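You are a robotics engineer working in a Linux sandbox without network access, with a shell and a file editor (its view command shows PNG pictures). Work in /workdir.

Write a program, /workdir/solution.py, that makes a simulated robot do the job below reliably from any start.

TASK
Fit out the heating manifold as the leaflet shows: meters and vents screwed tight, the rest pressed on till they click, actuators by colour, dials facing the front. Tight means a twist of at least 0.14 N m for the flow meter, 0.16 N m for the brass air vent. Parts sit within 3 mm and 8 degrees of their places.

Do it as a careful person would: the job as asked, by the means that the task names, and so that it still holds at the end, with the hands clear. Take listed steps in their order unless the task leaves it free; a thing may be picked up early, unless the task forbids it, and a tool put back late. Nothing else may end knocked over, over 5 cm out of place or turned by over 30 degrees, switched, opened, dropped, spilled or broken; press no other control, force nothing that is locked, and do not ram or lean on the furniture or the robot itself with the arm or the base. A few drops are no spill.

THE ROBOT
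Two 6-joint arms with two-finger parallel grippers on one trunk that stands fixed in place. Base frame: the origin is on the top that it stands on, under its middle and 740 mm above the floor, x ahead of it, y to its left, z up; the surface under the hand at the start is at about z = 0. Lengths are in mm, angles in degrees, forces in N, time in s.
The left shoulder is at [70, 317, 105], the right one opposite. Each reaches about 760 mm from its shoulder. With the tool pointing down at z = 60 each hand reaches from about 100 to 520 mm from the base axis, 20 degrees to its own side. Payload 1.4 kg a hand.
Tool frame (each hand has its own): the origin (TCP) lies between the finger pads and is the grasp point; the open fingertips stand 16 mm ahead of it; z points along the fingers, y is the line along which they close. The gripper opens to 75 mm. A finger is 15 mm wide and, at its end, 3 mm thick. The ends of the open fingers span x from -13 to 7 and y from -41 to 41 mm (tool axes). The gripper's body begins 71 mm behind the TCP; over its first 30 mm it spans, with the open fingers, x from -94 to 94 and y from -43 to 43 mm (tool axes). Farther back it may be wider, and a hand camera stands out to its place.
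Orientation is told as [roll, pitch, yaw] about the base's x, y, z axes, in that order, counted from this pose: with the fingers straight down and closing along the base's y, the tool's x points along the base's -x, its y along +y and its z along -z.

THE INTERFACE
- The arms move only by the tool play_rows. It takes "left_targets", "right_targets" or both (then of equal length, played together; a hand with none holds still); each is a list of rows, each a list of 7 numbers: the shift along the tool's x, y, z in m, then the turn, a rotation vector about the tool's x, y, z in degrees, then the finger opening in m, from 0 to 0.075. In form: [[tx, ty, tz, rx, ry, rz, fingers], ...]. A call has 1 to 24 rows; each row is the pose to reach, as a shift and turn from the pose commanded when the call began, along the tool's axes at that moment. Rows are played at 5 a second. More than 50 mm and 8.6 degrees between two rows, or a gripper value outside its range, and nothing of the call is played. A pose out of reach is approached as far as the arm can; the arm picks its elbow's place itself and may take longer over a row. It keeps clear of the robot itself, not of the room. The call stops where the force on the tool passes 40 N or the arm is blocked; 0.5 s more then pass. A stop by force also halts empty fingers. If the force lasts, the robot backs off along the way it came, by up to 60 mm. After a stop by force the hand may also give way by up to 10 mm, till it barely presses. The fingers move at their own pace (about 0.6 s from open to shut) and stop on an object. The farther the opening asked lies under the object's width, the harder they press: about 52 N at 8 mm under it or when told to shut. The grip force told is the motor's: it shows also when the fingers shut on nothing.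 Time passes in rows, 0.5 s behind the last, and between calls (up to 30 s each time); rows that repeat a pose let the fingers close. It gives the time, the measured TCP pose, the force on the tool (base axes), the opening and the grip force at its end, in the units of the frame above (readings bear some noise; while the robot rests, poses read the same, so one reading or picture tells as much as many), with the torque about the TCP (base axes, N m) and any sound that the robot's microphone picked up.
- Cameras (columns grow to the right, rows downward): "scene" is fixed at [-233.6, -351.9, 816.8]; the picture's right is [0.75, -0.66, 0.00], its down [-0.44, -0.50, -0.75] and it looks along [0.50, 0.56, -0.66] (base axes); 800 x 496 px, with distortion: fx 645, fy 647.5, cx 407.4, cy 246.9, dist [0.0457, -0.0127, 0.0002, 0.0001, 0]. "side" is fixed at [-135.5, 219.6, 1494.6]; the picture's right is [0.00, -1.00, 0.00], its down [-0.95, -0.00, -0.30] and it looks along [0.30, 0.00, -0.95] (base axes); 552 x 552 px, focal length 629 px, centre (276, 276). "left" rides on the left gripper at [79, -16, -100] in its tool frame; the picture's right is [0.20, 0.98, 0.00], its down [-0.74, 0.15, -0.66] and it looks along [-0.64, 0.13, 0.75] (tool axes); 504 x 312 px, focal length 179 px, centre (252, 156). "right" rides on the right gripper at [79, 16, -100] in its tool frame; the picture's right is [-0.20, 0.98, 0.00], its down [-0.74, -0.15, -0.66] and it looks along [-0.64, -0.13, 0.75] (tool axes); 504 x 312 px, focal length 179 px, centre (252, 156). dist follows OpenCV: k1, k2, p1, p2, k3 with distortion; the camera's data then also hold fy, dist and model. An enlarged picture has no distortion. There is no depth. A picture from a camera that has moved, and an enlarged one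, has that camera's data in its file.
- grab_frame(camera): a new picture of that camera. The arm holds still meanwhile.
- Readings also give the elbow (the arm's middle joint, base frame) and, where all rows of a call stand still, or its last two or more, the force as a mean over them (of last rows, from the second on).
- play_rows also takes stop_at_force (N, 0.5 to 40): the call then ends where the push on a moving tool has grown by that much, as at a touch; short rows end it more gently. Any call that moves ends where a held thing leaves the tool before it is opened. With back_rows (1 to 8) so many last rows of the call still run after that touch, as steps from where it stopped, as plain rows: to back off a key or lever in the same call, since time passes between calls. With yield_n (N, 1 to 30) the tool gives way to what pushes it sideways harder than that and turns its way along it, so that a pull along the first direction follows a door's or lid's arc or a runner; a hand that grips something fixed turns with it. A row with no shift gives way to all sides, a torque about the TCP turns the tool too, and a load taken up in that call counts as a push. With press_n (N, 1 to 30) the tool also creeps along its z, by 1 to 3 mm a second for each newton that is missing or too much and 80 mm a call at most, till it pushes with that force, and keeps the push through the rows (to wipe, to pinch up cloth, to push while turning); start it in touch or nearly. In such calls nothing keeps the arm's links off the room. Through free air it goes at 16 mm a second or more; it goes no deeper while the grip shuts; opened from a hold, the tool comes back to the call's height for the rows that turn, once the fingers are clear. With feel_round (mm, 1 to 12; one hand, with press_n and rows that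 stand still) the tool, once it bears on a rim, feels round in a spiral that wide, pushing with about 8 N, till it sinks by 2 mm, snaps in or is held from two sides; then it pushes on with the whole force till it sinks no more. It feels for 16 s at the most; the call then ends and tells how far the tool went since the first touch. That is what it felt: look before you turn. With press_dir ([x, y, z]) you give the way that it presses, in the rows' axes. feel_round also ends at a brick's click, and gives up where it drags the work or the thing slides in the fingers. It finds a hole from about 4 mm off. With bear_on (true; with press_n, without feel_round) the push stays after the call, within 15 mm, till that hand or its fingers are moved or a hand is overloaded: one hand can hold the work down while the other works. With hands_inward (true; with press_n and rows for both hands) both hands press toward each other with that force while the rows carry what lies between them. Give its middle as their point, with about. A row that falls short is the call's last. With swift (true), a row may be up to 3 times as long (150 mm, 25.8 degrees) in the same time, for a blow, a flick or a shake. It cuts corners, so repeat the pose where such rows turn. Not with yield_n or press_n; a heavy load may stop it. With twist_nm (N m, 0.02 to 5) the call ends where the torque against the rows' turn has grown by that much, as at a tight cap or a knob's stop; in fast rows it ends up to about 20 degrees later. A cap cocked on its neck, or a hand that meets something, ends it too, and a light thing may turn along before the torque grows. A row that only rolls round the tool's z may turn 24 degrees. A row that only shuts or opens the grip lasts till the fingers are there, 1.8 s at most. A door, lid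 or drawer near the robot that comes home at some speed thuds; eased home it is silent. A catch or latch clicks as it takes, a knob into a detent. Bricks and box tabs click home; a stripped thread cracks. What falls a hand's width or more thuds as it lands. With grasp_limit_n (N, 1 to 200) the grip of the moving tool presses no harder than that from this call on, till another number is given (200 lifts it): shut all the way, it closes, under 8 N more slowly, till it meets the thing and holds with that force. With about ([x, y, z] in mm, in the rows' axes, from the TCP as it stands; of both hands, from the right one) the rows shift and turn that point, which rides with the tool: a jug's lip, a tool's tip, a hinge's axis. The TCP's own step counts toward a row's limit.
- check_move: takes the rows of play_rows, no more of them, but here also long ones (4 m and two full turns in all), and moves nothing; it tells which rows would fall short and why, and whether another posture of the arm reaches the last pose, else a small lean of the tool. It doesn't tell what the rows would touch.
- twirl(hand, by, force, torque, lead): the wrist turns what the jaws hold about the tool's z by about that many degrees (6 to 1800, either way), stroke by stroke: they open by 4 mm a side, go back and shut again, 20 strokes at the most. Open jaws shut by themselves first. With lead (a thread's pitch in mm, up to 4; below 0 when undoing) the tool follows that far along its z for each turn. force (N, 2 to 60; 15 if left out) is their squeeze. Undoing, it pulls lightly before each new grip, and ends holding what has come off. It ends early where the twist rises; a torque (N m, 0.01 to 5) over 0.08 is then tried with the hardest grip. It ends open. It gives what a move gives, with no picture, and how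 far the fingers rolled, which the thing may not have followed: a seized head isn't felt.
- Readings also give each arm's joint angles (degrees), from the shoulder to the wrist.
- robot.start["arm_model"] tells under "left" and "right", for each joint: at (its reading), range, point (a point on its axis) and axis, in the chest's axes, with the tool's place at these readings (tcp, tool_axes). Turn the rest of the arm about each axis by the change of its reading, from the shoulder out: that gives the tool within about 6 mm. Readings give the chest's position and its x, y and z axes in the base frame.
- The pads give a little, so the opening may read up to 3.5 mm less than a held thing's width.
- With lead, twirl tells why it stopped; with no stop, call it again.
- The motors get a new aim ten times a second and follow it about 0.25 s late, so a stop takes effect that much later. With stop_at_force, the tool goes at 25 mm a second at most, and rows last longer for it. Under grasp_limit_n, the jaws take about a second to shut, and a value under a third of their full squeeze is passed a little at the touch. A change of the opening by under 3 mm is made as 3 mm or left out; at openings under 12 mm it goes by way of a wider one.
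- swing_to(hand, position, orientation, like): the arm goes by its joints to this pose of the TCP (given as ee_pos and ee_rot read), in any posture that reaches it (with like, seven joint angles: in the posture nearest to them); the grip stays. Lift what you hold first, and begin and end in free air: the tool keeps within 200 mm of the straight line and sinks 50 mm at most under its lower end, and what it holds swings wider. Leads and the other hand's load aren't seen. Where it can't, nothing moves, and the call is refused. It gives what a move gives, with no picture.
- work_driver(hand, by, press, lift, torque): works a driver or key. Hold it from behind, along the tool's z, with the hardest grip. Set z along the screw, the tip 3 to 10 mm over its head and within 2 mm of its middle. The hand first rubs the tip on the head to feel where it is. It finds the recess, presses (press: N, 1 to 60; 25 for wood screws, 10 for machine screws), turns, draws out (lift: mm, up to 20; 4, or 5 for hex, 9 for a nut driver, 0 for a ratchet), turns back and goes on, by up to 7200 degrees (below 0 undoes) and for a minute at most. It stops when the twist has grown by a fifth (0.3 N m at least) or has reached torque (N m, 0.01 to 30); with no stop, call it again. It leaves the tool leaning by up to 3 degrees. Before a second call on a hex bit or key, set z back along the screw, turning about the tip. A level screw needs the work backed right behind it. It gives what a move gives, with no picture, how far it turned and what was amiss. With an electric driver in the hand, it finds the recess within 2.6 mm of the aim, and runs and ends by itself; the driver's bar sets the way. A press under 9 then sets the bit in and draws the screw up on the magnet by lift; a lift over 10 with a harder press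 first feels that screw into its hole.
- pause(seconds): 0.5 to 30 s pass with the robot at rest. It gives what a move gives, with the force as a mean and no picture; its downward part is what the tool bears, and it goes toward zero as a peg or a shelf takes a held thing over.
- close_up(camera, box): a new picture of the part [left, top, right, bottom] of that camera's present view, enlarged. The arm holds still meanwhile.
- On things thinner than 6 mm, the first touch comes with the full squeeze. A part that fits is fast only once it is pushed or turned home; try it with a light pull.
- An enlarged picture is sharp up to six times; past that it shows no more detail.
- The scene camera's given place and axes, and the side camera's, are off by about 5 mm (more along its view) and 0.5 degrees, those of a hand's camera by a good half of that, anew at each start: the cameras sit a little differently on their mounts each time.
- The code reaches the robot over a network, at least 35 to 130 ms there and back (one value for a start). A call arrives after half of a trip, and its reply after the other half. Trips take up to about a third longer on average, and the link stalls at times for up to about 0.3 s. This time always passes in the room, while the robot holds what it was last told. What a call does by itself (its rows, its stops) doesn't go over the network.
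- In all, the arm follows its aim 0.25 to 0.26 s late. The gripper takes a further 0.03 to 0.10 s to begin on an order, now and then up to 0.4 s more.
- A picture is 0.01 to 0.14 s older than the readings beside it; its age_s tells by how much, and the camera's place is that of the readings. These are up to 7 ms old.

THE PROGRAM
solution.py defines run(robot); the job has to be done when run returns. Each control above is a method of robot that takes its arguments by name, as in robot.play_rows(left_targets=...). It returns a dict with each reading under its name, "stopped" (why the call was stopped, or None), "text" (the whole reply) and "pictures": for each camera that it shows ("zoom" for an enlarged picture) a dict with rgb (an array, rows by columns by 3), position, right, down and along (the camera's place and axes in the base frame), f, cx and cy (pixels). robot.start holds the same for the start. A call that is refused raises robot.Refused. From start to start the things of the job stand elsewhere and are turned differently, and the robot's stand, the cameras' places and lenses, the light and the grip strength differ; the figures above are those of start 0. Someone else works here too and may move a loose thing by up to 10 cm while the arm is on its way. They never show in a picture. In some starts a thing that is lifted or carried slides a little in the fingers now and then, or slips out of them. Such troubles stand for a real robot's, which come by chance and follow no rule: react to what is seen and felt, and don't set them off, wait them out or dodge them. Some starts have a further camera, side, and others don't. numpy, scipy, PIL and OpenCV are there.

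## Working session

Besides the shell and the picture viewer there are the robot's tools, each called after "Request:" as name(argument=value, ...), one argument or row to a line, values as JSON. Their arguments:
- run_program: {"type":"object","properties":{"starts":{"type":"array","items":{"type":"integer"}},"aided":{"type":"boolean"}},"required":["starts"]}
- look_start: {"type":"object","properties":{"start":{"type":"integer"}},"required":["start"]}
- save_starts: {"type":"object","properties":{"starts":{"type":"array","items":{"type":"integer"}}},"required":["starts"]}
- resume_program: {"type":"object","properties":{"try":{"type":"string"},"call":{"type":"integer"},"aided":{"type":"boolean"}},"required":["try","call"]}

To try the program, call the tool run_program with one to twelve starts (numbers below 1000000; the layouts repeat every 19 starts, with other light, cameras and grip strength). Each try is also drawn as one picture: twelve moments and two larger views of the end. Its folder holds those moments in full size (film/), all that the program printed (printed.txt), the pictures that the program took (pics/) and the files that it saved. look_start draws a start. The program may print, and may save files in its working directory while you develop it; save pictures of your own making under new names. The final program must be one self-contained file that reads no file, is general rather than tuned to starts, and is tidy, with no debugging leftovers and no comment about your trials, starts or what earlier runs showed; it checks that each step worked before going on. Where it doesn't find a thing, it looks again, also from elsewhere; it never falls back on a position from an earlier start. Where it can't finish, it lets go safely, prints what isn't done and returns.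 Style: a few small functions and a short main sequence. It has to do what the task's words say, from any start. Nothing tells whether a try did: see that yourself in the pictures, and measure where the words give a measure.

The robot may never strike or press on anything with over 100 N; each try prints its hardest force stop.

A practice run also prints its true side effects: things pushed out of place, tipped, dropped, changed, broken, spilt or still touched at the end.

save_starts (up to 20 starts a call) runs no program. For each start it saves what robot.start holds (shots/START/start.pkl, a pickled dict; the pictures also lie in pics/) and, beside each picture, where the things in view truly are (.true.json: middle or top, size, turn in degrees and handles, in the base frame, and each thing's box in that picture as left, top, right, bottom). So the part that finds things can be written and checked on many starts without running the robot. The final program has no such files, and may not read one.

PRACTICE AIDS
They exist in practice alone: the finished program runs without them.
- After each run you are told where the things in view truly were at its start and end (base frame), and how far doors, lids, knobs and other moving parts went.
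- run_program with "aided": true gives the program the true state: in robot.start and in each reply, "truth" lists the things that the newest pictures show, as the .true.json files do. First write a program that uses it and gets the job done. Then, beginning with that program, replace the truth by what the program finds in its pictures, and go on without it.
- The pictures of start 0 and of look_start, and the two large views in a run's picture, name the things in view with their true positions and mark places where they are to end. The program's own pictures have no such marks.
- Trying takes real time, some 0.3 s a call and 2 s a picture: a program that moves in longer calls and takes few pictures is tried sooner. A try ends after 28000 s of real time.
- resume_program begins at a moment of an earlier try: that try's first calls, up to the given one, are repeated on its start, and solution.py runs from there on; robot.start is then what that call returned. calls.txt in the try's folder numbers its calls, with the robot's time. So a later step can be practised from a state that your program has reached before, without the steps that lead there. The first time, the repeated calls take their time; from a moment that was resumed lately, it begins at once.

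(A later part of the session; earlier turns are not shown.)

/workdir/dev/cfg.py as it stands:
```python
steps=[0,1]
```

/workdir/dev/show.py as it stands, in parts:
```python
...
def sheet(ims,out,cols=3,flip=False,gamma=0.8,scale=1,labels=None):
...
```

```bash
cd /workdir; cat src/c_sight.py; cat dev/dbg.py dev/show.py dev/sv.py; ls runs | tail; ls runs/037_start0; df -h /workdir
```

```text
from b_shape import *
# ---------------------------------------------------------------- fitting shapes to pictures


class View:
    """A picture with its camera's pose."""

    def __init__(self, picture, T):
        self.rgb, self.T, self.f = picture["rgb"], T, picture["f"]
        self.centre, self.gripper = np.array([picture["cx"], picture["cy"]]), []
        if picture.get("dist") is not None:
            lens, plain = (np.array([[self.f, 0, picture["cx"]], [0, fy, picture["cy"]], [0, 0, 1]])
                           for fy in (picture.get("fy", self.f), self.f))
            self.rgb = cv2.undistort(self.rgb, lens, np.array(picture["dist"], float), None, plain)
        self.size = np.array(self.rgb.shape[1::-1])
        self.smooth, self.toned = cv2.GaussianBlur(self.rgb.astype(np.float32), (0, 0), 0.8), {}

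    def tones(self, blur):
        if blur not in self.toned:
            self.toned[blur] = tone(cv2.GaussianBlur(self.smooth, (0, 0), blur / 1.5))
        return self.toned[blur]

    def pixels(self, in_camera):
        return in_camera[..., :2] / np.maximum(in_camera[..., 2:], 1e-3) * self.f + self.centre

    def project(self, points):
        return self.pixels(apply(inv(self.T), points))

    def shows(self, pixels, border=3):
        return ((pixels > border) & (pixels < self.size - border)).all(-1)

    def unhidden(self, things):
        """A picture that is 1 but for 0 where the things or the gripper are."""
        mask = np.ones(self.rgb.shape[:2], np.float32)
        for thing in (*things, *self.gripper):
            for points in (apply(inv(self.T) @ thing.T, solid.points) for solid in thing.solids):
                points[:, 2] = np.maximum(points[:, 2], 5)
                cv2.fillConvexPoly(mask, cv2.convexHull(self.pixels(points).astype(np.int32)), 0)
        return cv2.erode(mask, np.ones((5, 5)))

    def worth(self, points, things):
        """How well a sheet of points is seen: 1 from straight above at 250 mm."""
        in_camera = apply(inv(self.T), points)
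        pixels, distance = self.pixels(in_camera), norm(in_camera, axis=-1)
        seen = sample(self.unhidden(things), pixels) * self.shows(pixels) * (in_camera[..., 2] > 20)
        return seen * steepness(self.T[2, 3] - points[..., 2], distance)


def steepness(height, distance):
    return np.minimum(250 / distance, 1.2) ** 2 * (np.maximum(height, 0) / distance) ** 3


def camera_pose(picture):
    return pose(np.array([picture["right"], picture["down"], picture["along"]]).T, picture["position"])


def sample(image, pixels):
    pixels = (pixels - 0.5).astype(np.float32)
    return cv2.remap(image, pixels[..., 0], pixels[..., 1], cv2.INTER_LINEAR, borderMode=cv2.BORDER_REPLICATE)


def tone(rgb):
    """Log colour in which brightness counts less than hue."""
    log = np.log(np.asarray(rgb, np.float32) + 6)
    return log - 0.65 * log.mean(-1, keepdims=True)


TONES = {paint: tone(rgb) for paint, rgb in PAINTS.items()}


def passes(body, eye, rays):
    gap = body.middle - eye
    along = rays @ gap
    return np.nonzero((gap @ gap - along ** 2 < body.radius ** 2) & (along > -body.radius))[0]


def cast(things, eye, points):
    """The first solid on each ray from the eye through the points (or None), and its distance."""
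    first, depth = np.full(len(points), None), np.full(len(points), np.inf)
    directions = unit(points - eye)
    for thing in things:
        start, rays = apply(inv(thing.T), eye), directions @ thing.T[:3, :3]
        near = passes(thing, start, rays)
        for solid in thing.solids if len(near) else ():
            k = near[passes(solid, start, rays[near])]
            if len(k):
                rate = rays[k] @ solid.planes[:, :3].T + 1e-12
                reach = -(solid.planes[:, :3] @ start + solid.planes[:, 3]) / rate
                enter = np.where(rate < 0, reach, 0).max(1)
                hit = (enter < np.where(rate >= 0, reach, np.inf).min(1)) & (enter < depth[k])
                first[k[hit]], depth[k[hit]] = solid, enter[hit]
    return first, depth


def silhouette(solid, eye, step):
    """Points along a solid's outline, and their outward normals."""
    front, back = (faces @ np.r_[eye, 1] > 0 for faces in solid.edge_faces)
    a, b = (solid.points[ends[front != back]] for ends in solid.edge_ends)
    lengths = norm(np.cross(b - a, unit(a - eye)), axis=1)
    marks = np.arange(step / 2, lengths.sum(), step)
    k = np.searchsorted(np.cumsum(lengths), marks)
    points = b[k] + (a - b)[k] * ((np.cumsum(lengths)[k] - marks) / lengths[k])[:, None]
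    normals = unit(np.cross((b - a)[k], points - eye))
    return points, normals * np.sign(((points - solid.middle) * normals).sum(1))[:, None]


def outline(thing, eye, step, others=()):
    """A thing's visible edges, in its own frame: points, normals and the change of tone across them."""
    solids = [s for s in thing.solids if s.paint != "steel"]
    pieces = [silhouette(s, apply(inv(thing.T), eye), step) for s in solids]
    points, normals = (np.vstack(column) for column in zip(*pieces))
    owner = np.repeat(solids, [len(p) for p, _ in pieces])
    scene = [thing, *others]
    inner, _ = cast(scene, eye, apply(thing.T, points - 0.15 * normals))
    outer, depth = cast(scene, eye, apply(thing.T, points + 0.7 * normals))
    _, cover = cast(others, eye, apply(thing.T, points + 2 * normals))
    contrast = np.array([TONES[a.paint] - TONES[b.paint if b else "table"] for a, b in zip(owner, outer)])
    mirrors = np.array([solid.paint == "mirror" for solid in owner])
    keep = (inner == owner) & (contrast.any(1) | mirrors) & (cover > norm(apply(thing.T, points) - eye, axis=1) + 3)
    return points[keep], normals[keep], (unit(contrast) * np.where(mirrors, 0.4, 1)[:, None])[keep]


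def along_contrast(change, contrast):
    """How much of a change of tone is the expected one; as far as that is unsure, any change counts."""
    return (change * contrast).sum(-1) + (1 - norm(contrast, axis=-1)) * norm(change, axis=-1)


def edge_offsets(view, pixels, across, contrast, reach):
    """How far along `across` the picture's edge lies from each pixel, and how strong it is."""
    steps = np.arange(-reach - 1.5, reach + 1.6, 0.5)
    line = pixels[:, None] + across[:, None] * steps[:, None]
    profile = sum(sample(view.smooth, line + across[:, None, ::-1] * (k, -k)) for k in (-1.5, 0, 1.5)) / 3
    a, b, steps = profile[:, :-4], profile[:, 4:], steps[2:-2]
    change = (a - b) / ((a + b) / 2 + 12 + 0.15 * (a + b).mean(-1, keepdims=True))
    strength = along_contrast(change - 0.65 * change.mean(-1, keepdims=True), contrast[:, None])
    peak = (strength * np.exp(-0.5 * (steps / reach) ** 2))[:, 1:-1].argmax(1) + 1
    before, best, after = (strength[np.arange(len(peak)), peak + k] for k in (-1, 0, 1))
    fine = 0.5 * (before - after) / np.minimum(before - 2 * best + after, -1e-6)
    return steps[peak] + 0.5 * np.clip(fine, -1, 1), np.maximum(best, 0)


def rate_poses(view, thing, poses, blur, others=(), step=4):
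    """How well each of some poses near the thing's own puts its outline on the picture's edges."""
    points, normals, contrast = outline(thing, view.T[:3, 3], step, others)
    if len(points) < 5:
        return np.zeros(len(poses))
    spread = normals * blur / view.f * norm(apply(thing.T, points) - view.T[:3, 3], axis=1, keepdims=True)
    image, scores = view.tones(blur), []
    for batch in np.array_split(inv(view.T) @ poses, len(poses) // 300 + 1):
        inner, outer = (view.pixels((points + k * spread) @ batch[:, :3, :3].transpose(0, 2, 1) + batch[:, None, :3, 3])
                        for k in (-1, 1))
        change = along_contrast(sample(image, inner) - sample(image, outer), contrast)
        scores.append((np.tanh(change / 0.3) * view.shows(inner)).mean(1))
    return np.concatenate(scores)


def edge_terms(view, T, edges, reach):
    """For the edge points in a view: slope by the pose, offset, trust and tolerance (pixels)."""
    to_camera = inv(view.T) @ T
    seen = view.shows(view.pixels(apply(to_camera, edges[0])))
    if seen.sum() < 5:
        return np.zeros((0, 9))
    points, normals, contrast = (column[seen] for column in edges)
    pixels = view.pixels(apply(to_camera, points))
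    across = (view.pixels(apply(to_camera, points + 0.1 * normals)) - pixels) / 0.1
    gain = norm(across, axis=1, keepdims=True)
    reach = max(1.5, reach * np.median(gain))
    offset, strength = edge_offsets(view, pixels, across / gain, contrast, reach)
    slope = np.c_[normals, np.radians(np.cross(points, normals))] * gain
    return np.c_[slope, offset, np.clip(strength / 0.08, 0, 1), np.full(len(offset), max(0.7, reach / 4))]


def refine(views, thing, reaches, spread, others=(), axes=np.eye(4), step=2):
    """Moves a thing's outline onto the edges in the views, seeking ever less far (reaches, mm).

    spread is how far the thing may be off along and about the axes. Gives its pose and the share of
    its outline that lies on an edge.
    """
    turn = axes[:3, :3].T @ thing.T[:3, :3]
    loose = np.block([[turn, np.radians(turn @ np.cross(np.eye(3), thing.middle).T)], [0 * turn, turn]])
    fitted, prior = Thing(thing.solids, thing.T), loose.T @ np.diag(1.0 / np.square(spread)) @ loose
    for reach in reaches:
        eyes = {tuple(view.T[:3, 3]) for view in views}
        edges = {eye: outline(fitted, np.array(eye), step, others) for eye in eyes}
        terms = np.vstack([edge_terms(view, fitted.T, edges[tuple(view.T[:3, 3])], reach) for view in views])
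        if len(terms) < 12:
            return thing.T, 0.0
        slope, (offset, trust, tolerance) = terms[:, :6], terms[:, 6:].T
        back, move = to_twist(inv(fitted.T) @ thing.T), np.zeros(6)
        for power in (0.3, 1, 1, 1, 1, 1):
            weight = 0.1 * trust / tolerance ** 2 / (1 + ((offset - slope @ move) / tolerance) ** 2) ** power
            move = np.linalg.solve(slope.T @ (slope * weight[:, None]) + prior, slope.T @ (weight * offset) + prior @ back)
        fitted.T = fitted.T @ from_twist(move)
    return fitted.T, np.mean((abs(offset - slope @ move) < 1.5) & (trust > 0.6))
"""development logging; the final build has none of it"""
import sys,pickle,time,os
import numpy as np,cv2
np.set_printoptions(precision=1,suppress=True,linewidth=220)
STATE=dict(calls=0,t=0,file=None,n=0)
def log(*a):
    text=' '.join(f'{x:.2f}' if isinstance(x,(float,np.floating)) else str(x) for x in a)
    if STATE['file']: STATE['file'].write(f"{STATE['calls']:4d} {text}\n");STATE['file'].flush()
    elif STATE.get('loud',True): print(text)
def snap(name,view,things,others=()):
    if not STATE['file']: return
    from c_sight import outline,apply
    im=view.rgb.copy()
    for t in things:
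        P,N,E=outline(t,view.T[:3,3],2,[o for o in [*things,*others,*view.gripper] if o is not t])
        for u in view.project(apply(t.T,P)):
            if abs(u).max()<2000: cv2.circle(im,tuple(((u-0.5)*16).astype(int).tolist()),12,(0,255,255),-1,cv2.LINE_AA,4)
    os.makedirs('snaps',exist_ok=True);cv2.imwrite(f"snaps/{STATE['calls']:04d}_{name.replace(' ','_')}.jpg",im[::-1,::-1,::-1])
def keep(name,bench,views=False):
    if not STATE['file']: return
    import copy
    b=copy.copy(bench);b.time=STATE['t'];b.robot=None;b.arms=[copy.copy(a) for a in bench.arms]
    for a in b.arms: a.robot=None;a.reply={k:v for k,v in a.reply.items() if k!='pictures'}
    b.views=[copy.copy(v) for v in bench.views] if views else []
    for v in b.views: v.smooth=None;v.toned={}
    os.makedirs('states',exist_ok=True);pickle.dump(b,open(f"states/{STATE['calls']:04d}_{name.replace(' ','_')}.pkl",'wb'))
class Spy:
    def __init__(s,r,calls=0):
        s.r=r;s.start=r.start;s.Refused=r.Refused;STATE['file']=open('log.txt','w');STATE['calls']=calls
    def __getattr__(s,n):
        f=getattr(s.r,n)
        def g(**k):
            try: r=f(**k)
            except s.Refused as e:
                log('!! refused',n,str(e)[:200]);raise
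            STATE['calls']+=1;STATE['t']=r.get('time',STATE['t'])
            said=[l for l in r['text'].split('\n') if 'heard' in l or 'stopped' in l or 'out of reach' in l]
            if said: log('  !',n,' | '.join(said)[:260])
            if r.get('truth'): STATE['truth']=r['truth']
            return r
        return g
import numpy as np,cv2
def sheet(ims,out,cols=3,flip=False,gamma=0.8,scale=1,labels=None):
    H=max(i.shape[0] for i in ims);W=max(i.shape[1] for i in ims)
    M=np.zeros((H*((len(ims)+cols-1)//cols),W*min(cols,len(ims)),3),np.uint8)
    for k,i in enumerate(ims):
        if i.ndim==2: i=np.dstack([i]*3)
        i=(255*(np.clip(i,0,255)/255)**gamma).astype(np.uint8)
        if flip: i=i[::-1,::-1]
        i=np.ascontiguousarray(i)
        cv2.putText(i,str(labels[k] if labels else k),(3,14),0,0.5,(255,255,0))
        M[(k//cols)*H:(k//cols)*H+i.shape[0],(k%cols)*W:(k%cols)*W+i.shape[1]]=i
    if scale!=1: M=cv2.resize(M,None,fx=scale,fy=scale,interpolation=cv2.INTER_AREA if scale<1 else cv2.INTER_CUBIC)
    cv2.imwrite(out,M[...,::-1])
import sys,pickle,glob,json,time
sys.path[:0]=['/workdir/src','/workdir/dev']
from f_find import *
from show import sheet
import dbg
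def load(f):
    b=pickle.load(open(f,'rb'))
    for v in b.views: v.smooth=cv2.GaussianBlur(v.rgb.astype(np.float32),(0,0),0.8)
    return b
def surveyed(s): return load(sorted(glob.glob(f'/workdir/runs/*_start{s}/states/*_survey.pkl'))[-1])
def topimg(b,h=14,views=None,k=2):
    P=cells(b,h);tot=0;W=1e-9
    for v in views or b.views:
        w=v.worth(P,[b.manifold]);tot=tot+w[...,None]*np.log(sample(v.smooth,v.project(P))+6);W=W+w
    im=np.clip(np.exp(tot/W[...,None])*1.3,0,255).astype(np.uint8)
    im[(W>0.003)!=cv2.erode((W>0.003)*1.0,np.ones((3,3)))]=(0,0,255);im[(W>0.1)!=cv2.erode((W>0.1)*1.0,np.ones((3,3)))]=(0,255,0)
    im=cv2.resize(im,None,fx=k,fy=k)
    for t in b.visible(b.manifold):
        for s in t.solids:
            u=(apply(inv(b.manifold.T)@t.T,s.points)-(-340,-640,0))[:,1::-1]/CELL*k+k/2
            cv2.polylines(im,[cv2.convexHull(u.astype(np.int32))],True,(0,255,255) if s.paint in('white','wood','mirror') else (255,255,255))
    return im[::-1,::-1]
036_start13
036_start16
036_start17
036_start4
036_start5
036_start6
036_start8
036_start9
037_start0
037_start3
calls.txt
film
film.png
log.txt
pics
printed.txt
snaps
solution.py
states
Filesystem      Size  Used Avail Use% Mounted on
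/dev/vda        252G  3.5G   78G   5% /
```

View /workdir/start0/pics/000_scene.png

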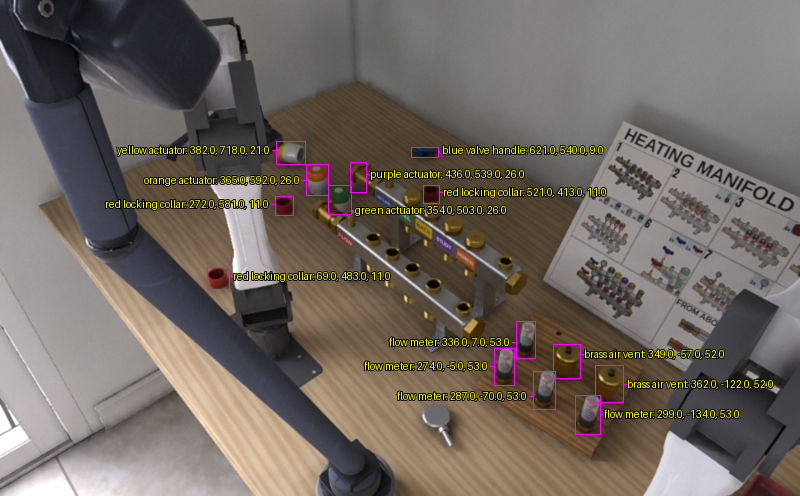

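```bash
cd /workdir; echo "steps=range(18);halt=False" > dev/cfg.py
```

```text
(no output)
```

Request:
run_program(
  starts=[2,5],
)

```text
start 2: the program ran to its end; ended at 2627 s after 1545 calls; force stops 0; side effects: none; picture: runs/038_start2/film.png
truly, at the start (base frame, mm): flow meter middle [267.0, -2.0, 53.0], turned -87.0 degrees; flow meter middle [270.0, -68.0, 53.0], turned -87.0 degrees; flow meter middle [273.0, -134.0, 53.0], turned -87.0 degrees; flow meter middle [331.0, 1.0, 53.0], turned -87.0 degrees; red locking collar middle [112.0, 721.0, 11.0], turned 6.0 degrees; red locking collar middle [460.0, 513.0, 11.0], turned 157.0 degrees; red locking collar middle [540.0, 390.0, 11.0], turned -53.0 degrees; red locking collar middle [169.0, 267.0, 11.0], turned 124.0 degrees; brass air vent middle [334.0, -65.0, 52.0], turned -87.0 degrees; brass air vent middle [337.0, -131.0, 52.0], turned -87.0 degrees; green actuator middle [338.0, 468.0, 26.0], turned -96.0 degrees; yellow actuator middle [400.0, 788.0, 21.0], turned 91.0 degrees; purple actuator middle [442.0, 584.0, 26.0], turned -65.0 degrees; orange actuator middle [287.0, 580.0, 21.0], turned 52.0 degrees; red valve handle middle [524.0, 642.0, 9.0], turned 151.0 degrees; blue valve handle middle [450.0, 387.0, 9.0], turned -95.0 degrees
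truly, at the end (base frame, mm): flow meter middle [285.0, 210.0, 121.0], turned 38.0 degrees; flow meter middle [285.0, 260.0, 121.0], turned 8.0 degrees; flow meter middle [285.0, 310.0, 121.0], turned 19.0 degrees; flow meter middle [285.0, 160.0, 121.0], turned -7.0 degrees; red locking collar middle [285.0, 260.0, 95.0], turned 50.0 degrees; red locking collar middle [285.0, 310.0, 95.0], turned -38.0 degrees; red locking collar middle [285.0, 210.0, 95.0], turned -51.0 degrees; red locking collar middle [169.0, 267.0, 11.0], turned 124.0 degrees; brass air vent middle [375.0, 94.0, 160.0], turned -18.0 degrees; brass air vent middle [285.0, 94.0, 120.0], turned -38.0 degrees; green actuator middle [375.0, 310.0, 156.0], turned -52.0 degrees; yellow actuator middle [375.0, 260.0, 156.0], turned 175.0 degrees; purple actuator middle [375.0, 210.0, 156.0], turned -156.0 degrees; orange actuator middle [375.0, 160.0, 156.0], turned 111.0 degrees; red valve handle middle [365.0, 410.0, 9.0], turned 167.0 degrees; blue valve handle middle [375.0, 432.0, 144.0], turned 89.0 degrees
0 1 2 3 4 5 6 7 FAILED 8 9 10 11 12 13 14 15 FAILED 16 FAILED 17 FAILED cpu 82 ['477 the collar is not where it was', '607 a pose is out of reach', '614 it found no way there; nothing moved', '626 it found no way there; nothing moved', '633 the hand is held up', '640 the hand is held up', '647 the hand is held up', '654 the hand is held up', '658 a pose is out of reach', '921 there is no free way', '984 stopped in row 4 (left hand): the held thing left the to', '1272 a pose is out of reach', '1272 a pose is out of reach', '1272 a pose is out of reach', '1272 a pose is out of reach', '1272 a pose is out of reach', '1272 a pose is out of reach', '1272 a pose is out of reach', '1275 stopped in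 row 6 (left hand): the held thing left the t', '1363 the fingers missed the dial', '1380 the fingers missed the dial', '1397 the fingers missed the dial', '1414 the fingers missed the dial', '1425 the fingers missed the dial', '1436 the fingers missed the dial', '1453 the fingers missed the dial', '1470 the fingers missed the dial', '1485 the fingers missed the dial', '1496 the fingers missed the dial', '1507 the fingers missed the dial', '1522 the fingers missed the dial', '1539 the fingers missed the dial']

start 5: the program ran to its end; ended at 2489 s after 1489 calls; force stops 0; side effects: none; picture: runs/038_start5/film.png
truly, at the start (base frame, mm): flow meter middle [254.0, -88.0, 53.0], turned -65.0 degrees; flow meter middle [282.0, -147.0, 53.0], turned -65.0 degrees; flow meter middle [310.0, -207.0, 53.0], turned -65.0 degrees; flow meter middle [312.0, -60.0, 53.0], turned -65.0 degrees; red locking collar middle [436.0, 484.0, 11.0], turned 159.0 degrees; red locking collar middle [219.0, 259.0, 11.0], turned 87.0 degrees; red locking collar middle [148.0, 467.0, 11.0], turned -108.0 degrees; red locking collar middle [476.0, 690.0, 11.0], turned 46.0 degrees; brass air vent middle [340.0, -120.0, 52.0], turned -65.0 degrees; brass air vent middle [368.0, -180.0, 52.0], turned -65.0 degrees; green actuator middle [328.0, 525.0, 26.0], turned -60.0 degrees; yellow actuator middle [291.0, 643.0, 26.0], turned -83.0 degrees; purple actuator middle [592.0, 446.0, 21.0], turned 61.0 degrees; orange actuator middle [378.0, 642.0, 26.0], turned -97.0 degrees; red valve handle middle [132.0, 641.0, 9.0], turned -160.0 degrees; blue valve handle middle [497.0, 552.0, 9.0], turned 116.0 degrees
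truly, at the end (base frame, mm): flow meter middle [285.0, 310.0, 121.0], turned 40.0 degrees; flow meter middle [285.0, 260.0, 121.0], turned 52.0 degrees; flow meter middle [285.0, 210.0, 121.0], turned 50.0 degrees; flow meter middle [285.0, 160.0, 121.0], turned -7.0 degrees; red locking collar middle [285.0, 260.0, 95.0], turned 97.0 degrees; red locking collar middle [285.0, 210.0, 95.0], turned 114.0 degrees; red locking collar middle [285.0, 310.0, 95.0], turned -133.0 degrees; red locking collar middle [285.0, 160.0, 95.0], turned -61.0 degrees; brass air vent middle [375.0, 94.0, 160.0], turned 39.0 degrees; brass air vent middle [285.0, 94.0, 120.0], turned -20.0 degrees; green actuator middle [375.0, 310.0, 156.0], turned -136.0 degrees; yellow actuator middle [375.0, 260.0, 156.0], turned 112.0 degrees; purple actuator middle [375.0, 210.0, 156.0], turned 108.0 degrees; orange actuator middle [375.0, 160.0, 156.0], turned -162.0 degrees; red valve handle middle [285.0, 432.0, 104.0], turned 90.0 degrees; blue valve handle middle [375.0, 432.0, 144.0], turned 89.0 degrees
0 1 2 3 4 5 6 7 8 9 10 11 12 13 14 15 16 FAILED 17 FAILED cpu 67 ['494 the collar did not click', '694 the collar did not click', '1075 stopped in row 4 (left hand): the held thing left the t', '1342 the fingers missed the dial', '1353 the fingers missed the dial', '1364 the fingers missed the dial', '1375 the fingers missed the dial', '1390 the fingers missed the dial', '1401 the fingers missed the dial', '1410 the fingers missed the dial', '1421 the fingers missed the dial', '1432 the fingers missed the dial', '1443 the fingers missed the dial', '1454 the fingers missed the dial', '1465 the fingers missed the dial', '1474 the fingers missed the dial', '1485 the fingers missed the dial']
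```

```bash
cd /workdir; ls runs | tail -3; awk '$1>=440 && $1<=720' runs/038_start5/log.txt | grep -v miss | cut -c1-170
```

```text
037_start3
038_start2
038_start5
 440    stroke 810 False 17.80 [0.43, 0.45, 0.03] [1.8, -3.3, 2.5]
 442    back [-2.1 -0.2  1.6  0.1 -0.6  0.4]
 444    stroke 945 False 17.80 [0.5, 0.49, 0.05] [3.3, -3.4, 3.1]
 446    back [-2.4 -0.3  0.9  0.5 -0.4  0.4]
 448    stroke 1080 False 17.80 [0.54, 0.5, 0.06] [3.1, -4.2, 1.3]
 450    back [-1.8  0.4  1.3  0.3 -0.3  0.4]
 452   ! play_rows stopped in row 18 (left hand): the torque grew by the amount asked; the commanded pose is now the measured one
 453    stroke 1215 True 17.80 [0.08, 0.11, -0.04] [0.9, 0.0, 0.0]
 457   seat 0.83 [ 0.8 -0.1  0.1]
 458   check meter 0.88 [  0.2   0.5  -1.1   0.7   0.1 -32.3]
 458 == collar
 458  pick collar [140.6 466.1  10.7] 8.40 left 0
 463   inspect collar 0.76 0.64 [ 0.4 -0.  -0.7] [0.1 0.  0.4]
 468    at [-0.1 -0.2  0.3  0.1  0.2 -0. ]
 469   grip 31.70 for 33 53.90
 472   held 0.51 [ 0.2  0.3 -0.7  0.3  0.2  0. ] coarse 0.00 -2.00 4.00
 472  deliver 8.22 [278.2 309.7  83.2]
 477   seat 0.93 [ 0.1  0.1 -0.5]
 479   held 0.58 [ 1.3  0.   0.5 -0.2 -7.1  0.1] coarse 0.00 2.00 -4.00
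 486   lowered [ 0.3 -0.4  3.8] tilt 0.13 [0.7, 1.8, 8.4]
 487    push 8 [278.1 310.8  86.3] [-2.1, -1.6, 5.5]
 488    push 14 [278.1 311.   84.9] [-0.3, -1.2, 9.9]
 489    push 20 [277.9 311.7  84. ] [-0.3, -1.9, 17.2]
 490    push 26 [278.  311.9  83.2] [-0.4, -1.6, 23.6]
 491    push 32 [276.2 311.3  79.7] [-0.5, -2.1, 28.6]
 494 !! SETBACK the collar did not click
 498   seat 0.94 [ 0.  -0.9  0.2]
 503    at [ 0.8  0.5  0.1 -0.3  0.1  0.1]
 504   grip 31.70 for 33 54.20
 505    push 8 [277.8 309.7  84.7] [-1.4, -1.3, 6.4]
 506    push 14 [277.8 310.7  84.1] [0.8, -0.3, 13.3]
 507    push 20 [277.6 311.2  83.4] [-0.8, 0.3, 18.2]
 508   ! play_rows heard: snap
 508    push 26 [277.  311.2  80.9] [1.1, -1.0, 21.5]
 513   seat 0.94 [0.1 0.2 0.1]
 514   check collar 0.48 [ -0.3   0.1   0.2  -0.1   0.1 149.7]
 514 == collar
 514  pick collar [427.7 483.9  11. ] 8.40 left 0
 519   inspect collar 0.68 0.56 [ 2.  -0.7  0. ] [-0.  -0.1  1.3]
 524    at [ 0.2 -0.5  0.1  0.   0.2 -0.4]
 525   grip 31.70 for 33 53.70
 528   held 0.22 [-1.6 -1.1 -5.5  0.1 16.7 -0. ] coarse 0.00 -6.00 16.00
 528  deliver 8.87 [278.5 259.7  83.2]
 533   seat 0.92 [ 0.7 -0.6 -0.2]
 535   held 0.32 [-2.5 -0.3 -3.  -0.3 12.8 -0. ] coarse -2.00 -2.00 12.00
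 546   lowered [-0.3  0.5 -0.3] tilt 0.14 [0.9, -0.1, 3.6]
 547    push 8 [277.7 258.8  82. ] [-0.7, 1.7, 6.6]
 548    push 14 [277.2 258.   81.6] [0.2, 0.8, 13.1]
 549    push 20 [277.  257.5  80.7] [0.4, 0.3, 18.1]
 550   ! play_rows heard: snap
 550    push 26 [276.6 257.9  78.3] [0.4, -0.2, 23.1]
 555   seat 0.90 [0.2 0.  0.1]
 556   check collar 0.54 [ -0.1  -0.1   0.6  -0.    0.2 -60.3]
 556 == collar
 556  pick collar [212.3 258.3  10.5] 7.24 left 0
 560   inspect collar 0.69 0.56 [ 1.1  0.5 -0.2] [-0.1 -0.   2.1]
 565    at [-0.3 -0.1 -0.4  0.   0.  -0.3]
 566   grip 31.70 for 33 54.10
 569   held 0.41 [-1.1  0.1 -1.3  0.1  6.8 -0. ] coarse -2.00 0.00 8.00
 569  deliver 8.40 [278.7 209.7  83.2]
 574   seat 0.89 [ 1.   0.1 -0.5]
 576   held 0.26 [-2.8 -0.2  1.8  0.3 12.2 -0. ] coarse -2.00 2.00 12.00
 585   lowered [-0.   0.9  3.8] tilt 0.22 [1.2, -1.7, 4.0]
 586    push 8 [277.7 209.8  86.5] [-1.0, -0.8, 4.9]
 587    push 14 [277.4 209.9  85.7] [-0.6, -1.3, 11.5]
 588    push 20 [277.4 209.8  84.7] [-1.4, -1.6, 18.4]
 589    push 26 [276.  209.5  82.3] [0.0, -1.1, 22.4]
 590   ! play_rows heard: snap
 590    push 32 [275.  208.8  78.4] [0.3, -2.5, 29.6]
 595   seat 0.90 [ 0.2  0.1 -0.2]
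 596   check collar 0.45 [-0.4 -0.2  3.1  0.4  0.2 29.9]
 596 == collar
 596  pick collar [468.8 691.6  11. ] 6.35 left 5
 601   inspect collar 0.80 0.79 [0.3 1.  1.6] [ 0.1 -0.1  0.8]
 610    at [ 2.2 -0.3  0.4 -0.2  0.3  0. ]
 611   grip 32.00 for 33 53.60
 614   held 0.74 [-1.   0.8 -1.2  0.1 -0.3 -0. ] coarse -2.00 0.00 0.00
 614  deliver 6.87 [132.3 -94.1   0. ]
 618   held 0.72 [ 0.1  0.  -0.3  0.  -0.3  0. ] coarse 0.00 0.00 0.00
 623   down [ 0.5 -0.2 -1.5  0.  -0.   0. ]
 625  pick collar [131.9 -93.8  11. ] 8.44 left 0
 629   inspect collar 0.81 0.77 [1.1 1.5 0.2] [-0.1  0.   1.2]
 634    at [-0.8  0.7 -0.7 -0.4 -0.1  0.2]
 635   grip 31.70 for 33 53.60
 638   held 0.27 [-2.8 -0.1  0.9  0.4 14.1 -0.1] coarse -2.00 0.00 16.00
 638  deliver 8.89 [279.  159.7  83.2]
 643   seat 0.91 [0.6 0.4 0.1]
 645   held 0.38 [-3.9 -0.4 -0.6 -0.3 16.8  0. ] coarse -2.00 0.00 16.00
 662   lowered [-0.9 -0.6 35.1] tilt 4.43 [-5.1, 2.6, 25.8]
 667   seat 0.91 [ 0.6 -0.5 -0. ]
 669   held 0.25 [-0.2 -0.1 -0.3 -0.1  2.8  0. ] coarse 0.00 0.00 4.00
 686   lowered [-0.4  0.5 24.4] tilt 3.32 [-2.5, 0.4, 20.9]
 687    push 8 [277.2 159.1 109.6] [0.2, -1.5, 9.8]
 688    push 14 [276.4 159.1 108.6] [1.3, -1.6, 13.4]
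 689    push 20 [275.4 159.4 107.8] [1.8, -2.5, 16.7]
 690    push 26 [273.1 161.3 100.1] [0.4, -1.7, 20.2]
 691    push 32 [272.4 160.9  97.1] [0.7, -2.6, 26.9]
 694 !! SETBACK the collar did not click
 698   seat 0.94 [ 0.1 -0.6 -0.2]
 703    at [-0.4  1.3  0.  -0.3  0.2 -0.2]
 704   grip 31.70 for 33 54.70
 705    push 8 [278.5 159.5  90.4] [-0.4, 0.2, 6.5]
 706    push 14 [277.9 159.5  89.6] [0.5, 0.9, 12.6]
 707    push 20 [277.3 159.5  89. ] [-0.1, 0.7, 18.1]
 708   ! play_rows heard: snap
 708    push 26 [275.9 159.7  84.7] [-0.2, 0.6, 21.4]
 713   seat 0.94 [0.6 0.6 0.4]
 714   check collar 0.41 [ 0.1 -0.1  2.5  0.5  0.  60.4]
 714 == vent
 714  pick vent [ 363.  -181.4   50.7] 10.43 left 5
 718   inspect vent 0.60 0.61 [ 0.8 -1.2  2.7] [-0.  -0.   0.8]
```

View /workdir/runs/038_start5/film.png

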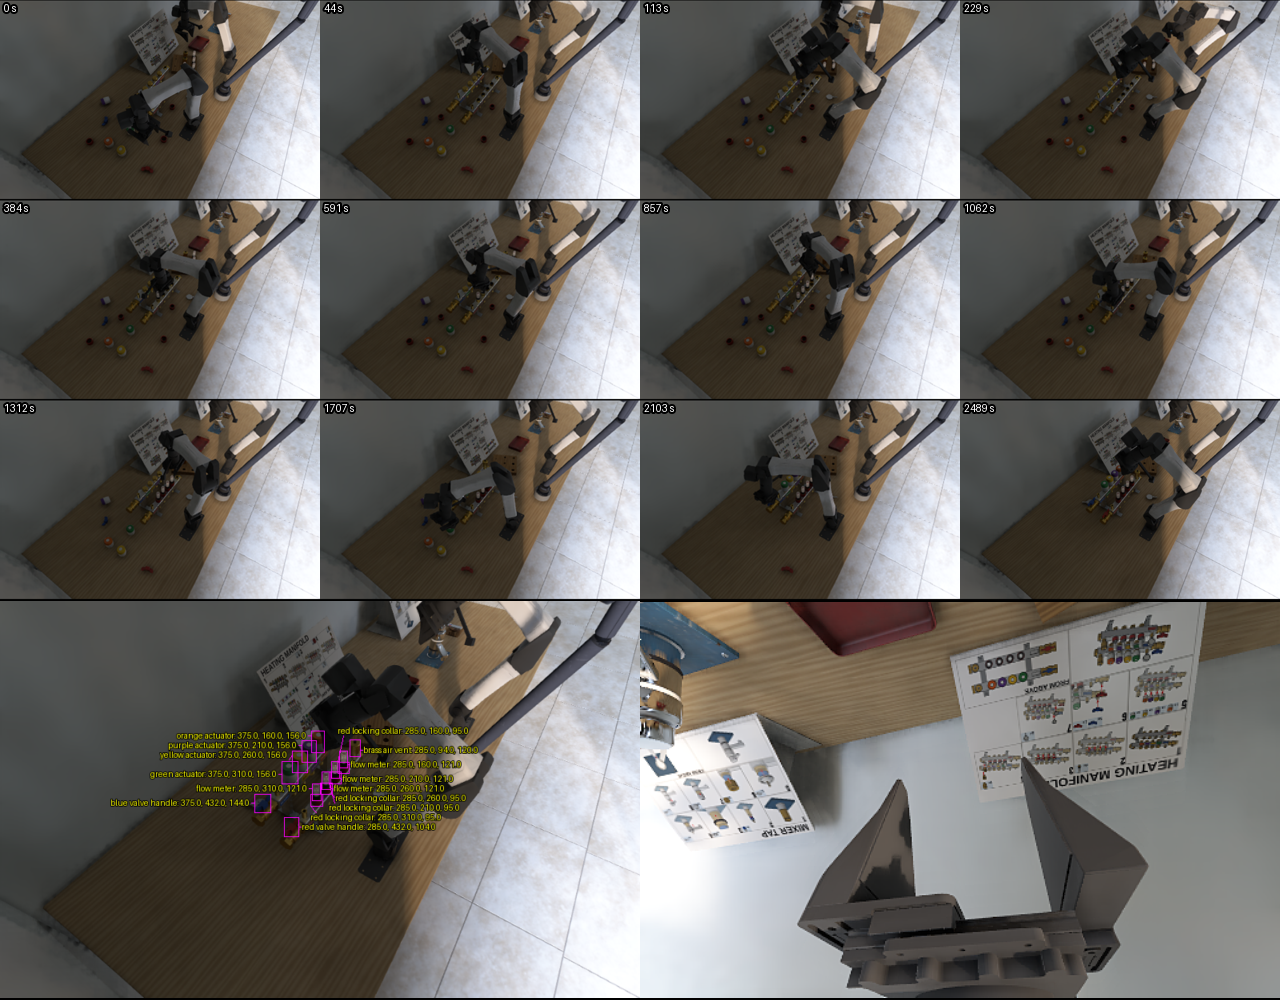

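```bash
cd /workdir; awk '$1>=714 && $1<=1402' runs/038_start5/log.txt | grep -v -e " miss" -e "  back" -e "stroke [0-9]* False" -e "  push [0-9]" | cut -c1-150
```

```text
 714   check collar 0.41 [ 0.1 -0.1  2.5  0.5  0.  60.4]
 714 == vent
 714  pick vent [ 363.  -181.4   50.7] 10.43 left 5
 718   inspect vent 0.60 0.61 [ 0.8 -1.2  2.7] [-0.  -0.   0.8]
 729    at [-1.   1.1 -2.8 -0.2 -0.3  0.1]
 730   grip 33.00 for 34 54.10
 733   held 0.55 [ 4.8 -0.1 -1.  -0.1 -5.6  0.1] coarse 2.00 0.00 -8.00
 733  deliver 11.09 [279.3  93.7  86. ]
 738   seat 0.91 [0.9 1.  0.9]
 740   held 0.75 [ 0.4 -0.1 -0.8  0.5  2.5 -0.1] coarse 0.00 0.00 0.00
 751   lowered [-2.7  0.2  6.2] tilt 0.95 [-2.3, 0.7, 5.3]
 752   turned [2.  0.3 5.2] [0.5, 0.56, 0.01]
 753   pulled 1.77 [-3.3, 2.0, -12.0]
 760   seat 0.94 [-0.1 -0.6  1.3]
 763    at [-0.4 -0.6 -3.6  0.2 -0.4  0.1]
 764   grip 33.00 for 34 53.50
 764   arc 75 -75
 800   ! play_rows stopped in row 21 (left hand): the torque grew by the amount asked; the commanded pose is now the measured one
 801    stroke 1200 True 33.00 [-0.03, -0.01, -0.02] [-0.1, 0.9, 0.5]
 805   seat 0.85 [ 0.8  1.2 -0.4]
 806   check vent 0.75 [  -0.1    0.2    1.3   -0.4   -0.1 -101.8]
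 806 == vent
 806  pick vent [ 334.7 -121.8   50.7] 10.60 left 5
 810   inspect vent 0.68 0.55 [-0.1  0.5  3.2] [0.  0.  1.9]
 815    at [-1.7 -1.  -2.1 -0.  -0.3 -0. ]
 816   grip 32.70 for 34 53.80
 819   held 0.77 [ 3.5 -0.1 -0.1 -0.9 -3.   0.6] coarse 2.00 0.00 -4.00
 819  deliver 10.96 [369.   94.1 126.2]
 824   seat 0.87 [0.6 1.  2. ]
 826   held 0.76 [-0.2  0.   0.5  0.2  1.2 -0.1] coarse 0.00 0.00 0.00
 833   lowered [-2.  -0.4  5.8] tilt 0.75 [0.3, -2.7, 5.5]
 834   turned [0.9 0.1 5.1] [0.01, 0.49, 0.03]
 835   pulled 1.59 [-1.1, 0.2, -8.8]
 842   seat 0.91 [-0.3 -0.5  1.3]
 847    at [-0.7 -0.6  3.2 -0.3  0.7  0.1]
 848   grip 32.00 for 34 53.50
 848   arc 60 -75
 892   ! play_rows stopped in row 3 (left hand): the torque grew by the amount asked; the commanded pose is now the measured one
 893    stroke 1350 True 33.00 [0.06, 0.04, -0.07] [1.0, -1.0, 1.3]
 897   seat 0.88 [-0.7 -0.6  1.2]
 898   check vent 0.78 [-0.4  0.1  0.4  0.6 -0.4 84.8]
 898 == green actuator
 898  pick green actuator [320.8 524.7  26.9] 11.84 left 3
 902   inspect green actuator 0.97 0.62 [-0.1 -0.1  0.6] [-0.  -0.1 -0.2]
 907    at [-0.4  1.4 -0.6 -0.1 -0.2 -0.4]
 908   grip 40.90 for 42 53.90
 911   held 0.96 [ 0.5  0.3 -0.   0.3  0.2 -0.2] coarse 0.00 0.00 0.00
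 911  deliver 12.30 [367.9 310.1 128.8]
 916   seat 0.90 [ 0.1 -1.3  1.4]
 918   held 0.86 [ 0.   0.   0.   0.1  0.1 -0.1] coarse 0.00 0.00 0.00
 923   lowered [-0.4 -0.1  2.5] tilt 0.66 [0.7, 0.0, 3.3]
 926   ! play_rows heard: snap
 931   seat 0.93 [-0.5  0.2 -0.2]
 932   check green actuator 0.84 [ -0.3  -0.1   1.6  -0.5   0.5 -74.6]
 932 == yellow actuator
 932  pick yellow actuator [283.4 642.5  26. ] 11.44 left 3
 936   inspect yellow actuator 0.97 0.55 [ 0.4 -1.   2.2] [ 0.  -0.2 -1.3]
 941    at [ 0.1 -1.1 -0.6 -0.   0.1 -0.1]
 942   grip 40.60 for 42 54.00
 945   held 0.93 [-1.1  0.2 -0.3 -0.1 -0.3  0.1] coarse 0.00 -2.00 0.00
 945  deliver 11.86 [368.2 260.1 128.8]
 951   seat 0.86 [-0.1 -0.6  1.5]
 953   held 0.82 [-0.  -0.   0.   0.1  0.1 -0. ] coarse 0.00 0.00 0.00
 964   lowered [-0.   0.7  2.1] tilt 0.74 [2.0, 0.3, 4.5]
 967   ! play_rows heard: snap
 972   seat 0.84 [ 0.4  1.6 -0. ]
 973   check yellow actuator 0.78 [  -0.1   -0.2    1.4   -0.1    0.4 -166.6]
 973 == purple actuator
 973  pick purple actuator [586.2 448.1  21.5] 7.50 left 11
 978   inspect purple actuator 0.79 0.68 [-1.1 -0.6  3.2] [-0.  -0.  -2.1]
 983    at [ 3.4  0.9  1.1 -0.4  0.4  0.3]
 984   grip 41.20 for 42 53.70
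 987   held 0.52 [-2.2 -0.5 -0.9  0.5  3.3  0.6] coarse 0.00 2.00 8.00
 987  deliver 7.94 [175.  554.3  21. ]
 991   held 0.71 [-1.3  0.7 -0.6 -0.5 -3.5 -0.5] coarse 0.00 0.00 0.00
 994   down [ 0.6 -0.4 -1.5 -0.4 -0.3 -0. ]
 996  pick purple actuator [199.5 553.8  21. ] 9.45 left 7
1000   inspect purple actuator 1.00 0.85 [1.2 3.1 2.7] [-0.   0.1  0.5]
1007    at [-1.7 -0.5  2.8  0.7  0.5  0.2]
1008   grip 40.60 for 42 53.70
1011   held 0.95 [ 2.5  0.3 -1.9 -0.2  0.4  0.2] coarse 2.00 -2.00 0.00
1011  deliver 9.93 [248.5 650.5   0. ]
1015   held 0.66 [-0.6  0.3  1.1  0.1  0.4 -0. ] coarse 0.00 2.00 4.00
1020   down [ 1.8 -1.8  0.  -0.4 -0.3 -0. ]
1022  pick purple actuator [249.8 652.7  26. ] 11.48 left 3
1026   inspect purple actuator 0.95 0.59 [-0.1 -0.1  2.1] [ 0.  -0.1  1.1]
1031    at [ 1.   0.3  0.7 -0.2 -0.  -0. ]
1032   grip 40.60 for 42 53.40
1035   held 0.94 [-1.4  0.3 -0.5  0.3  0.1 -0.1] coarse -2.00 0.00 0.00
1035  deliver 11.94 [368.4 210.1 128.8]
1041   seat 0.87 [-0.1 -0.9  1.9]
1043   held 0.79 [ 0.2 -0.  -0.3  0.1 -0.  -0. ] coarse 0.00 0.00 0.00
1050   lowered [-0.  -0.1  2.1] tilt 0.56 [1.8, 0.0, 2.6]
1053   ! play_rows heard: snap
1058   seat 0.86 [ 0.3  2.1 -0.3]
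1059   check purple actuator 0.79 [ -0.   -0.2   1.    0.2  -0.  -60.5]
1059 == orange actuator
1059  pick orange actuator [371.2 642.5  26. ] 11.44 left 3
1064   inspect orange actuator 0.99 0.63 [-1.  -0.2  3. ] [ 0.1 -0.1 -0.7]
1069    at [-0.5 -1.8 -1.5  0.1  0.  -0.2]
1070   grip 40.60 for 42 53.30
1073   held 0.96 [-0.2  0.3  0.9 -0.  -0.3 -0.1] coarse 0.00 0.00 0.00
1073  deliver 11.93 [368.7 160.1 128.8]
1074   ! play_rows stopped in row 4 (left hand): the held thing left the tool; the commanded pose is now the measured one
1075 !! SETBACK stopped in row 4 (left hand): the held thing left the tool; the commanded pose is now the measured one
1089     orange actuator [351. 624.  45.] 0.73 0.62 684
1089     orange actuator [345. 627.  30.] 0.00 0.00 0
1089     orange actuator [356. 654.  30.] 0.00 0.00 0
1089     orange actuator [342. 630.  15.] 0.00 0.00 0
1089     orange actuator [356. 657.  15.] 0.00 0.00 0
1089   found orange actuator [350. 639.  26.] 497.81
1089  pick orange actuator [349.9 638.7  25.9] 11.45 left 3
1093   inspect orange actuator 0.97 0.72 [-0.8  0.1  3. ] [ 0.1 -0.1 -0.6]
1098    at [ 1.8  1.9  0.4  0.1 -0.2  0.5]
1099   grip 40.60 for 42 53.50
1102   held 0.99 [-2.7  0.2 -0.1 -0.  -0.   0. ] coarse -2.00 0.00 0.00
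1102  deliver 11.99 [368.7 160.1 128.8]
1108   seat 0.90 [ 0.2 -0.6  1.3]
1110   held 0.80 [ 0.   0.1  0.  -0.   0.1 -0.1] coarse 0.00 0.00 0.00
1113   lowered [-0.4 -0.2  2.8] tilt 0.50 [1.2, 0.5, 2.7]
1116   ! play_rows heard: snap
1121   seat 0.82 [ 0.3  1.9 -0.4]
1122   check orange actuator 0.86 [ -0.1  -0.1   1.4   0.2   0.1 -75.9]
1122 == blue handle
1122  pick blue handle [490.4 553.    9. ] 7.77 left 18
1126   inspect blue handle 0.79 0.85 [0.2 1.  0.9] [-0.  -0.  -0.9]
1133    at [ 0.3 -0.4 -4.8 -0.1  0.1  0.1]
1134   grip 15.20 for 16 53.90
1137   held 0.64 [-0.4 -0.2  2.  -0.   1.4 -0. ] coarse 0.00 2.00 0.00
1137  deliver 8.31 [330.7 597.1   9. ]
1140   held 0.67 [-0.1  0.   0.  -0.   0.2 -0. ] coarse 0.00 0.00 0.00
1145   down [-0.4  1.7  0.1  0.2  0.  -0.3]
1147  pick blue handle [320.9 603.2   9. ] 9.75 left 7
1151   inspect blue handle 0.68 0.84 [-0.8 -0.5  0.9] [-0.  -0.  -0.1]
1158    at [-0.3 -0.1  0.5 -0.   0.1  0.1]
1159   grip 58.40 for 60 53.80
1162   held 0.70 [ 2.1  0.4  0.2 -0.3  0.4 -0.2] coarse 2.00 0.00 0.00
1162  deliver 10.29 [367.3 431.8 130.9]
1168   seat 0.80 [-1.2 -0.6 -0.2]
1170   held 0.67 [-0.1 -0.1  0.2 -0.2 -0.5 -0.1] coarse 0.00 0.00 -4.00
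1175   lowered [1.8 0.4 2.2] tilt 1.12 [-1.2, 0.5, 1.7]
1182   seat 0.90 [ 0.4 -1.3  1.5]
1187    at [ 3.1 -1.3  4.8 -1.   0.4  0.3]
1188   grip 17.50 for 18 53.60
1192   ! play_rows heard: snap
1197   seat 0.88 [ 0.5 -0.1  0.7]
1198   check blue handle 0.65 [0.  0.3 0.  0.5 0.3 0.2]
1198 == red handle
1198  pick red handle [123.8 639.4   8.8] 7.65 left 18
1202   inspect red handle 0.66 0.80 [ 1.   1.5 -1. ] [ 0.  -0.   0.4]
1207    at [ 0.6 -0.6 -0.4 -0.1  0.1  0.1]
1208   grip 15.80 for 16 53.90
1211   held 0.49 [-0.3  0.5 -2.2 -0.1  2.8  0.6] coarse 0.00 -2.00 4.00
1211  deliver 8.14 [140.4 577.9   9. ]
1214   held 0.56 [-0.  -0.   0.1  0.  -0.1  0.4] coarse 0.00 0.00 0.00
1219   down [-0.4 -0.2 -0.4  0.1  0.1  0.2]
1221  pick red handle [129.3 578.2   9. ] 9.61 left 8
1225   inspect red handle 0.59 0.54 [ 1.2 -0.6 -0.3] [-0.  -0.  -2.5]
1232    at [-0.5 -0.4 -1.2 -0.1 -0.   0.1]
1233   grip 58.40 for 60 54.20
1236   held 0.65 [ 0.5  0.7  0.9 -0.   2.1  0.4] coarse 0.00 2.00 4.00
1236  deliver 10.29 [277.6 431.4  90.7]
1242   seat 0.84 [-1.5  0.2 -0.3]
1244   held 0.65 [ 0.3  0.  -0.3  0.2 -0.2  0.3] coarse 0.00 0.00 0.00
1255   lowered [1.7 0.8 1.9] tilt 0.95 [-0.7, -0.1, 3.7]
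1261   seat 0.91 [ 0.3 -1.   0.1]
1266    at [-0.2 -0.5  0.3  0.1 -0.  -0.3]
1267   grip 17.50 for 18 53.30
1272   ! play_rows heard: snap
1277   seat 0.90 [ 0.5 -0.5  0.3]
1278   check red handle 0.48 [0.1 0.1 0.8 0.3 0.4 1.2]
1278 == dial
1278  pick dial [450.3 250.5   7.5] 7.79 left 17
1283   inspect dial 0.95 0.82 [-1.2  1.1  3.5] [0.  0.  0.6]
1288    at [-3.3  1.1  0.8 -0.8  0.3 -0.8]
1289   grip 38.30 for 40 53.90
1292   held 0.71 [ 4.9  0.3  0.1 -0.1 -0.6  0.3] coarse 4.00 2.00 0.00
1292  deliver 10.55 [367.6 371.9 124.7]
1298   seat 0.93 [-0.7  1.6  0.5]
1300   held 0.59 [-0.1  0.   0.1 -0.1 -0.1 -0.1] coarse 0.00 0.00 0.00
1307   lowered [ 9.9 -2.5 21.4] tilt 4.60 [-1.0, -0.9, 4.9]
1309   turn dial 148.50 -111.37 372.18
1313   seat 0.91 [ 0.1 -1.   0.2]
1320    at [ 1.7  0.1  0.3 -0.3  0.2  0.5]
1321   grip 13.50 for 14 53.90
1323   turned [-1.5  3.3  5.4  1.1 -0.3 37.2]
1325   turn dial 37.22 -9.31 385.67
1330   seat 0.81 [0.  1.2 1. ]
1341    at [ 13.4  -9.9 -23.7   6.3   3.5   2.1]
1342   ! play_rows heard: thud
1342   grip 0.00 for 14 36.80
1343   turn dial 37.22 -7.75 384.45
1347   seat 0.98 [ 0.5 -1.3  1.9]
1352    at [-0.7  1.4 -0.2 -0.4  0.  -0.1]
1353   grip 0.00 for 14 41.00
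1354   turn dial 37.22 -7.75 384.20
1358   seat 0.95 [-0.1  0.1  1.6]
1363    at [-1.8  2.  -0.9 -0.1  0.1  0.2]
1364   grip 0.00 for 14 41.70
1365   turn dial 37.22 -9.31 384.36
1369   seat 0.96 [0.3 0.  1.7]
1374    at [-0.1  0.8  0.6 -0.4  0.1  0.2]
1375   grip 0.00 for 14 41.50
1376   turn dial 37.22 -7.75 384.11
1380   seat 0.97 [0.1 0.1 1.5]
1389    at [-0.8  0.6  0.3  0.  -0.1  0.2]
1390   grip 0.00 for 14 41.60
1391   turn dial 37.22 -7.75 384.34
1395   seat 0.96 [0.2 0.2 1.7]
1400    at [ 0.2  2.  -0.7 -0.2  0.   0.2]
1401   grip 0.00 for 14 42.00
1402   turn dial 37.22 -7.75 384.11
```

```bash
cd /workdir; cat > dev/snaps.py <<'E'
"""snaps.py run pattern [lo hi] [cols] : contact sheet -> tmp/s.png"""
import sys,glob,os,cv2
sys.path.insert(0,'/workdir/dev')
from show import sheet
run,pat=sys.argv[1:3];lo,hi=(map(int,sys.argv[3:5]) if len(sys.argv)>4 else (0,99999));cols=int(sys.argv[5]) if len(sys.argv)>5 else 3
F=[f for f in sorted(glob.glob(f'/workdir/runs/{run}/snaps/*{pat}*')) if lo<=int(os.path.basename(f)[:4])<=hi][:cols*4]
sheet([cv2.imread(f)[...,::-1] for f in F],'/workdir/tmp/s.png',cols,labels=[os.path.basename(f)[:-4] for f in F],gamma=0.7,scale=min(1,3/cols)*0.9)
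E
python dev/snaps.py 038_start5 held_collar
```

```text
(no output)
```

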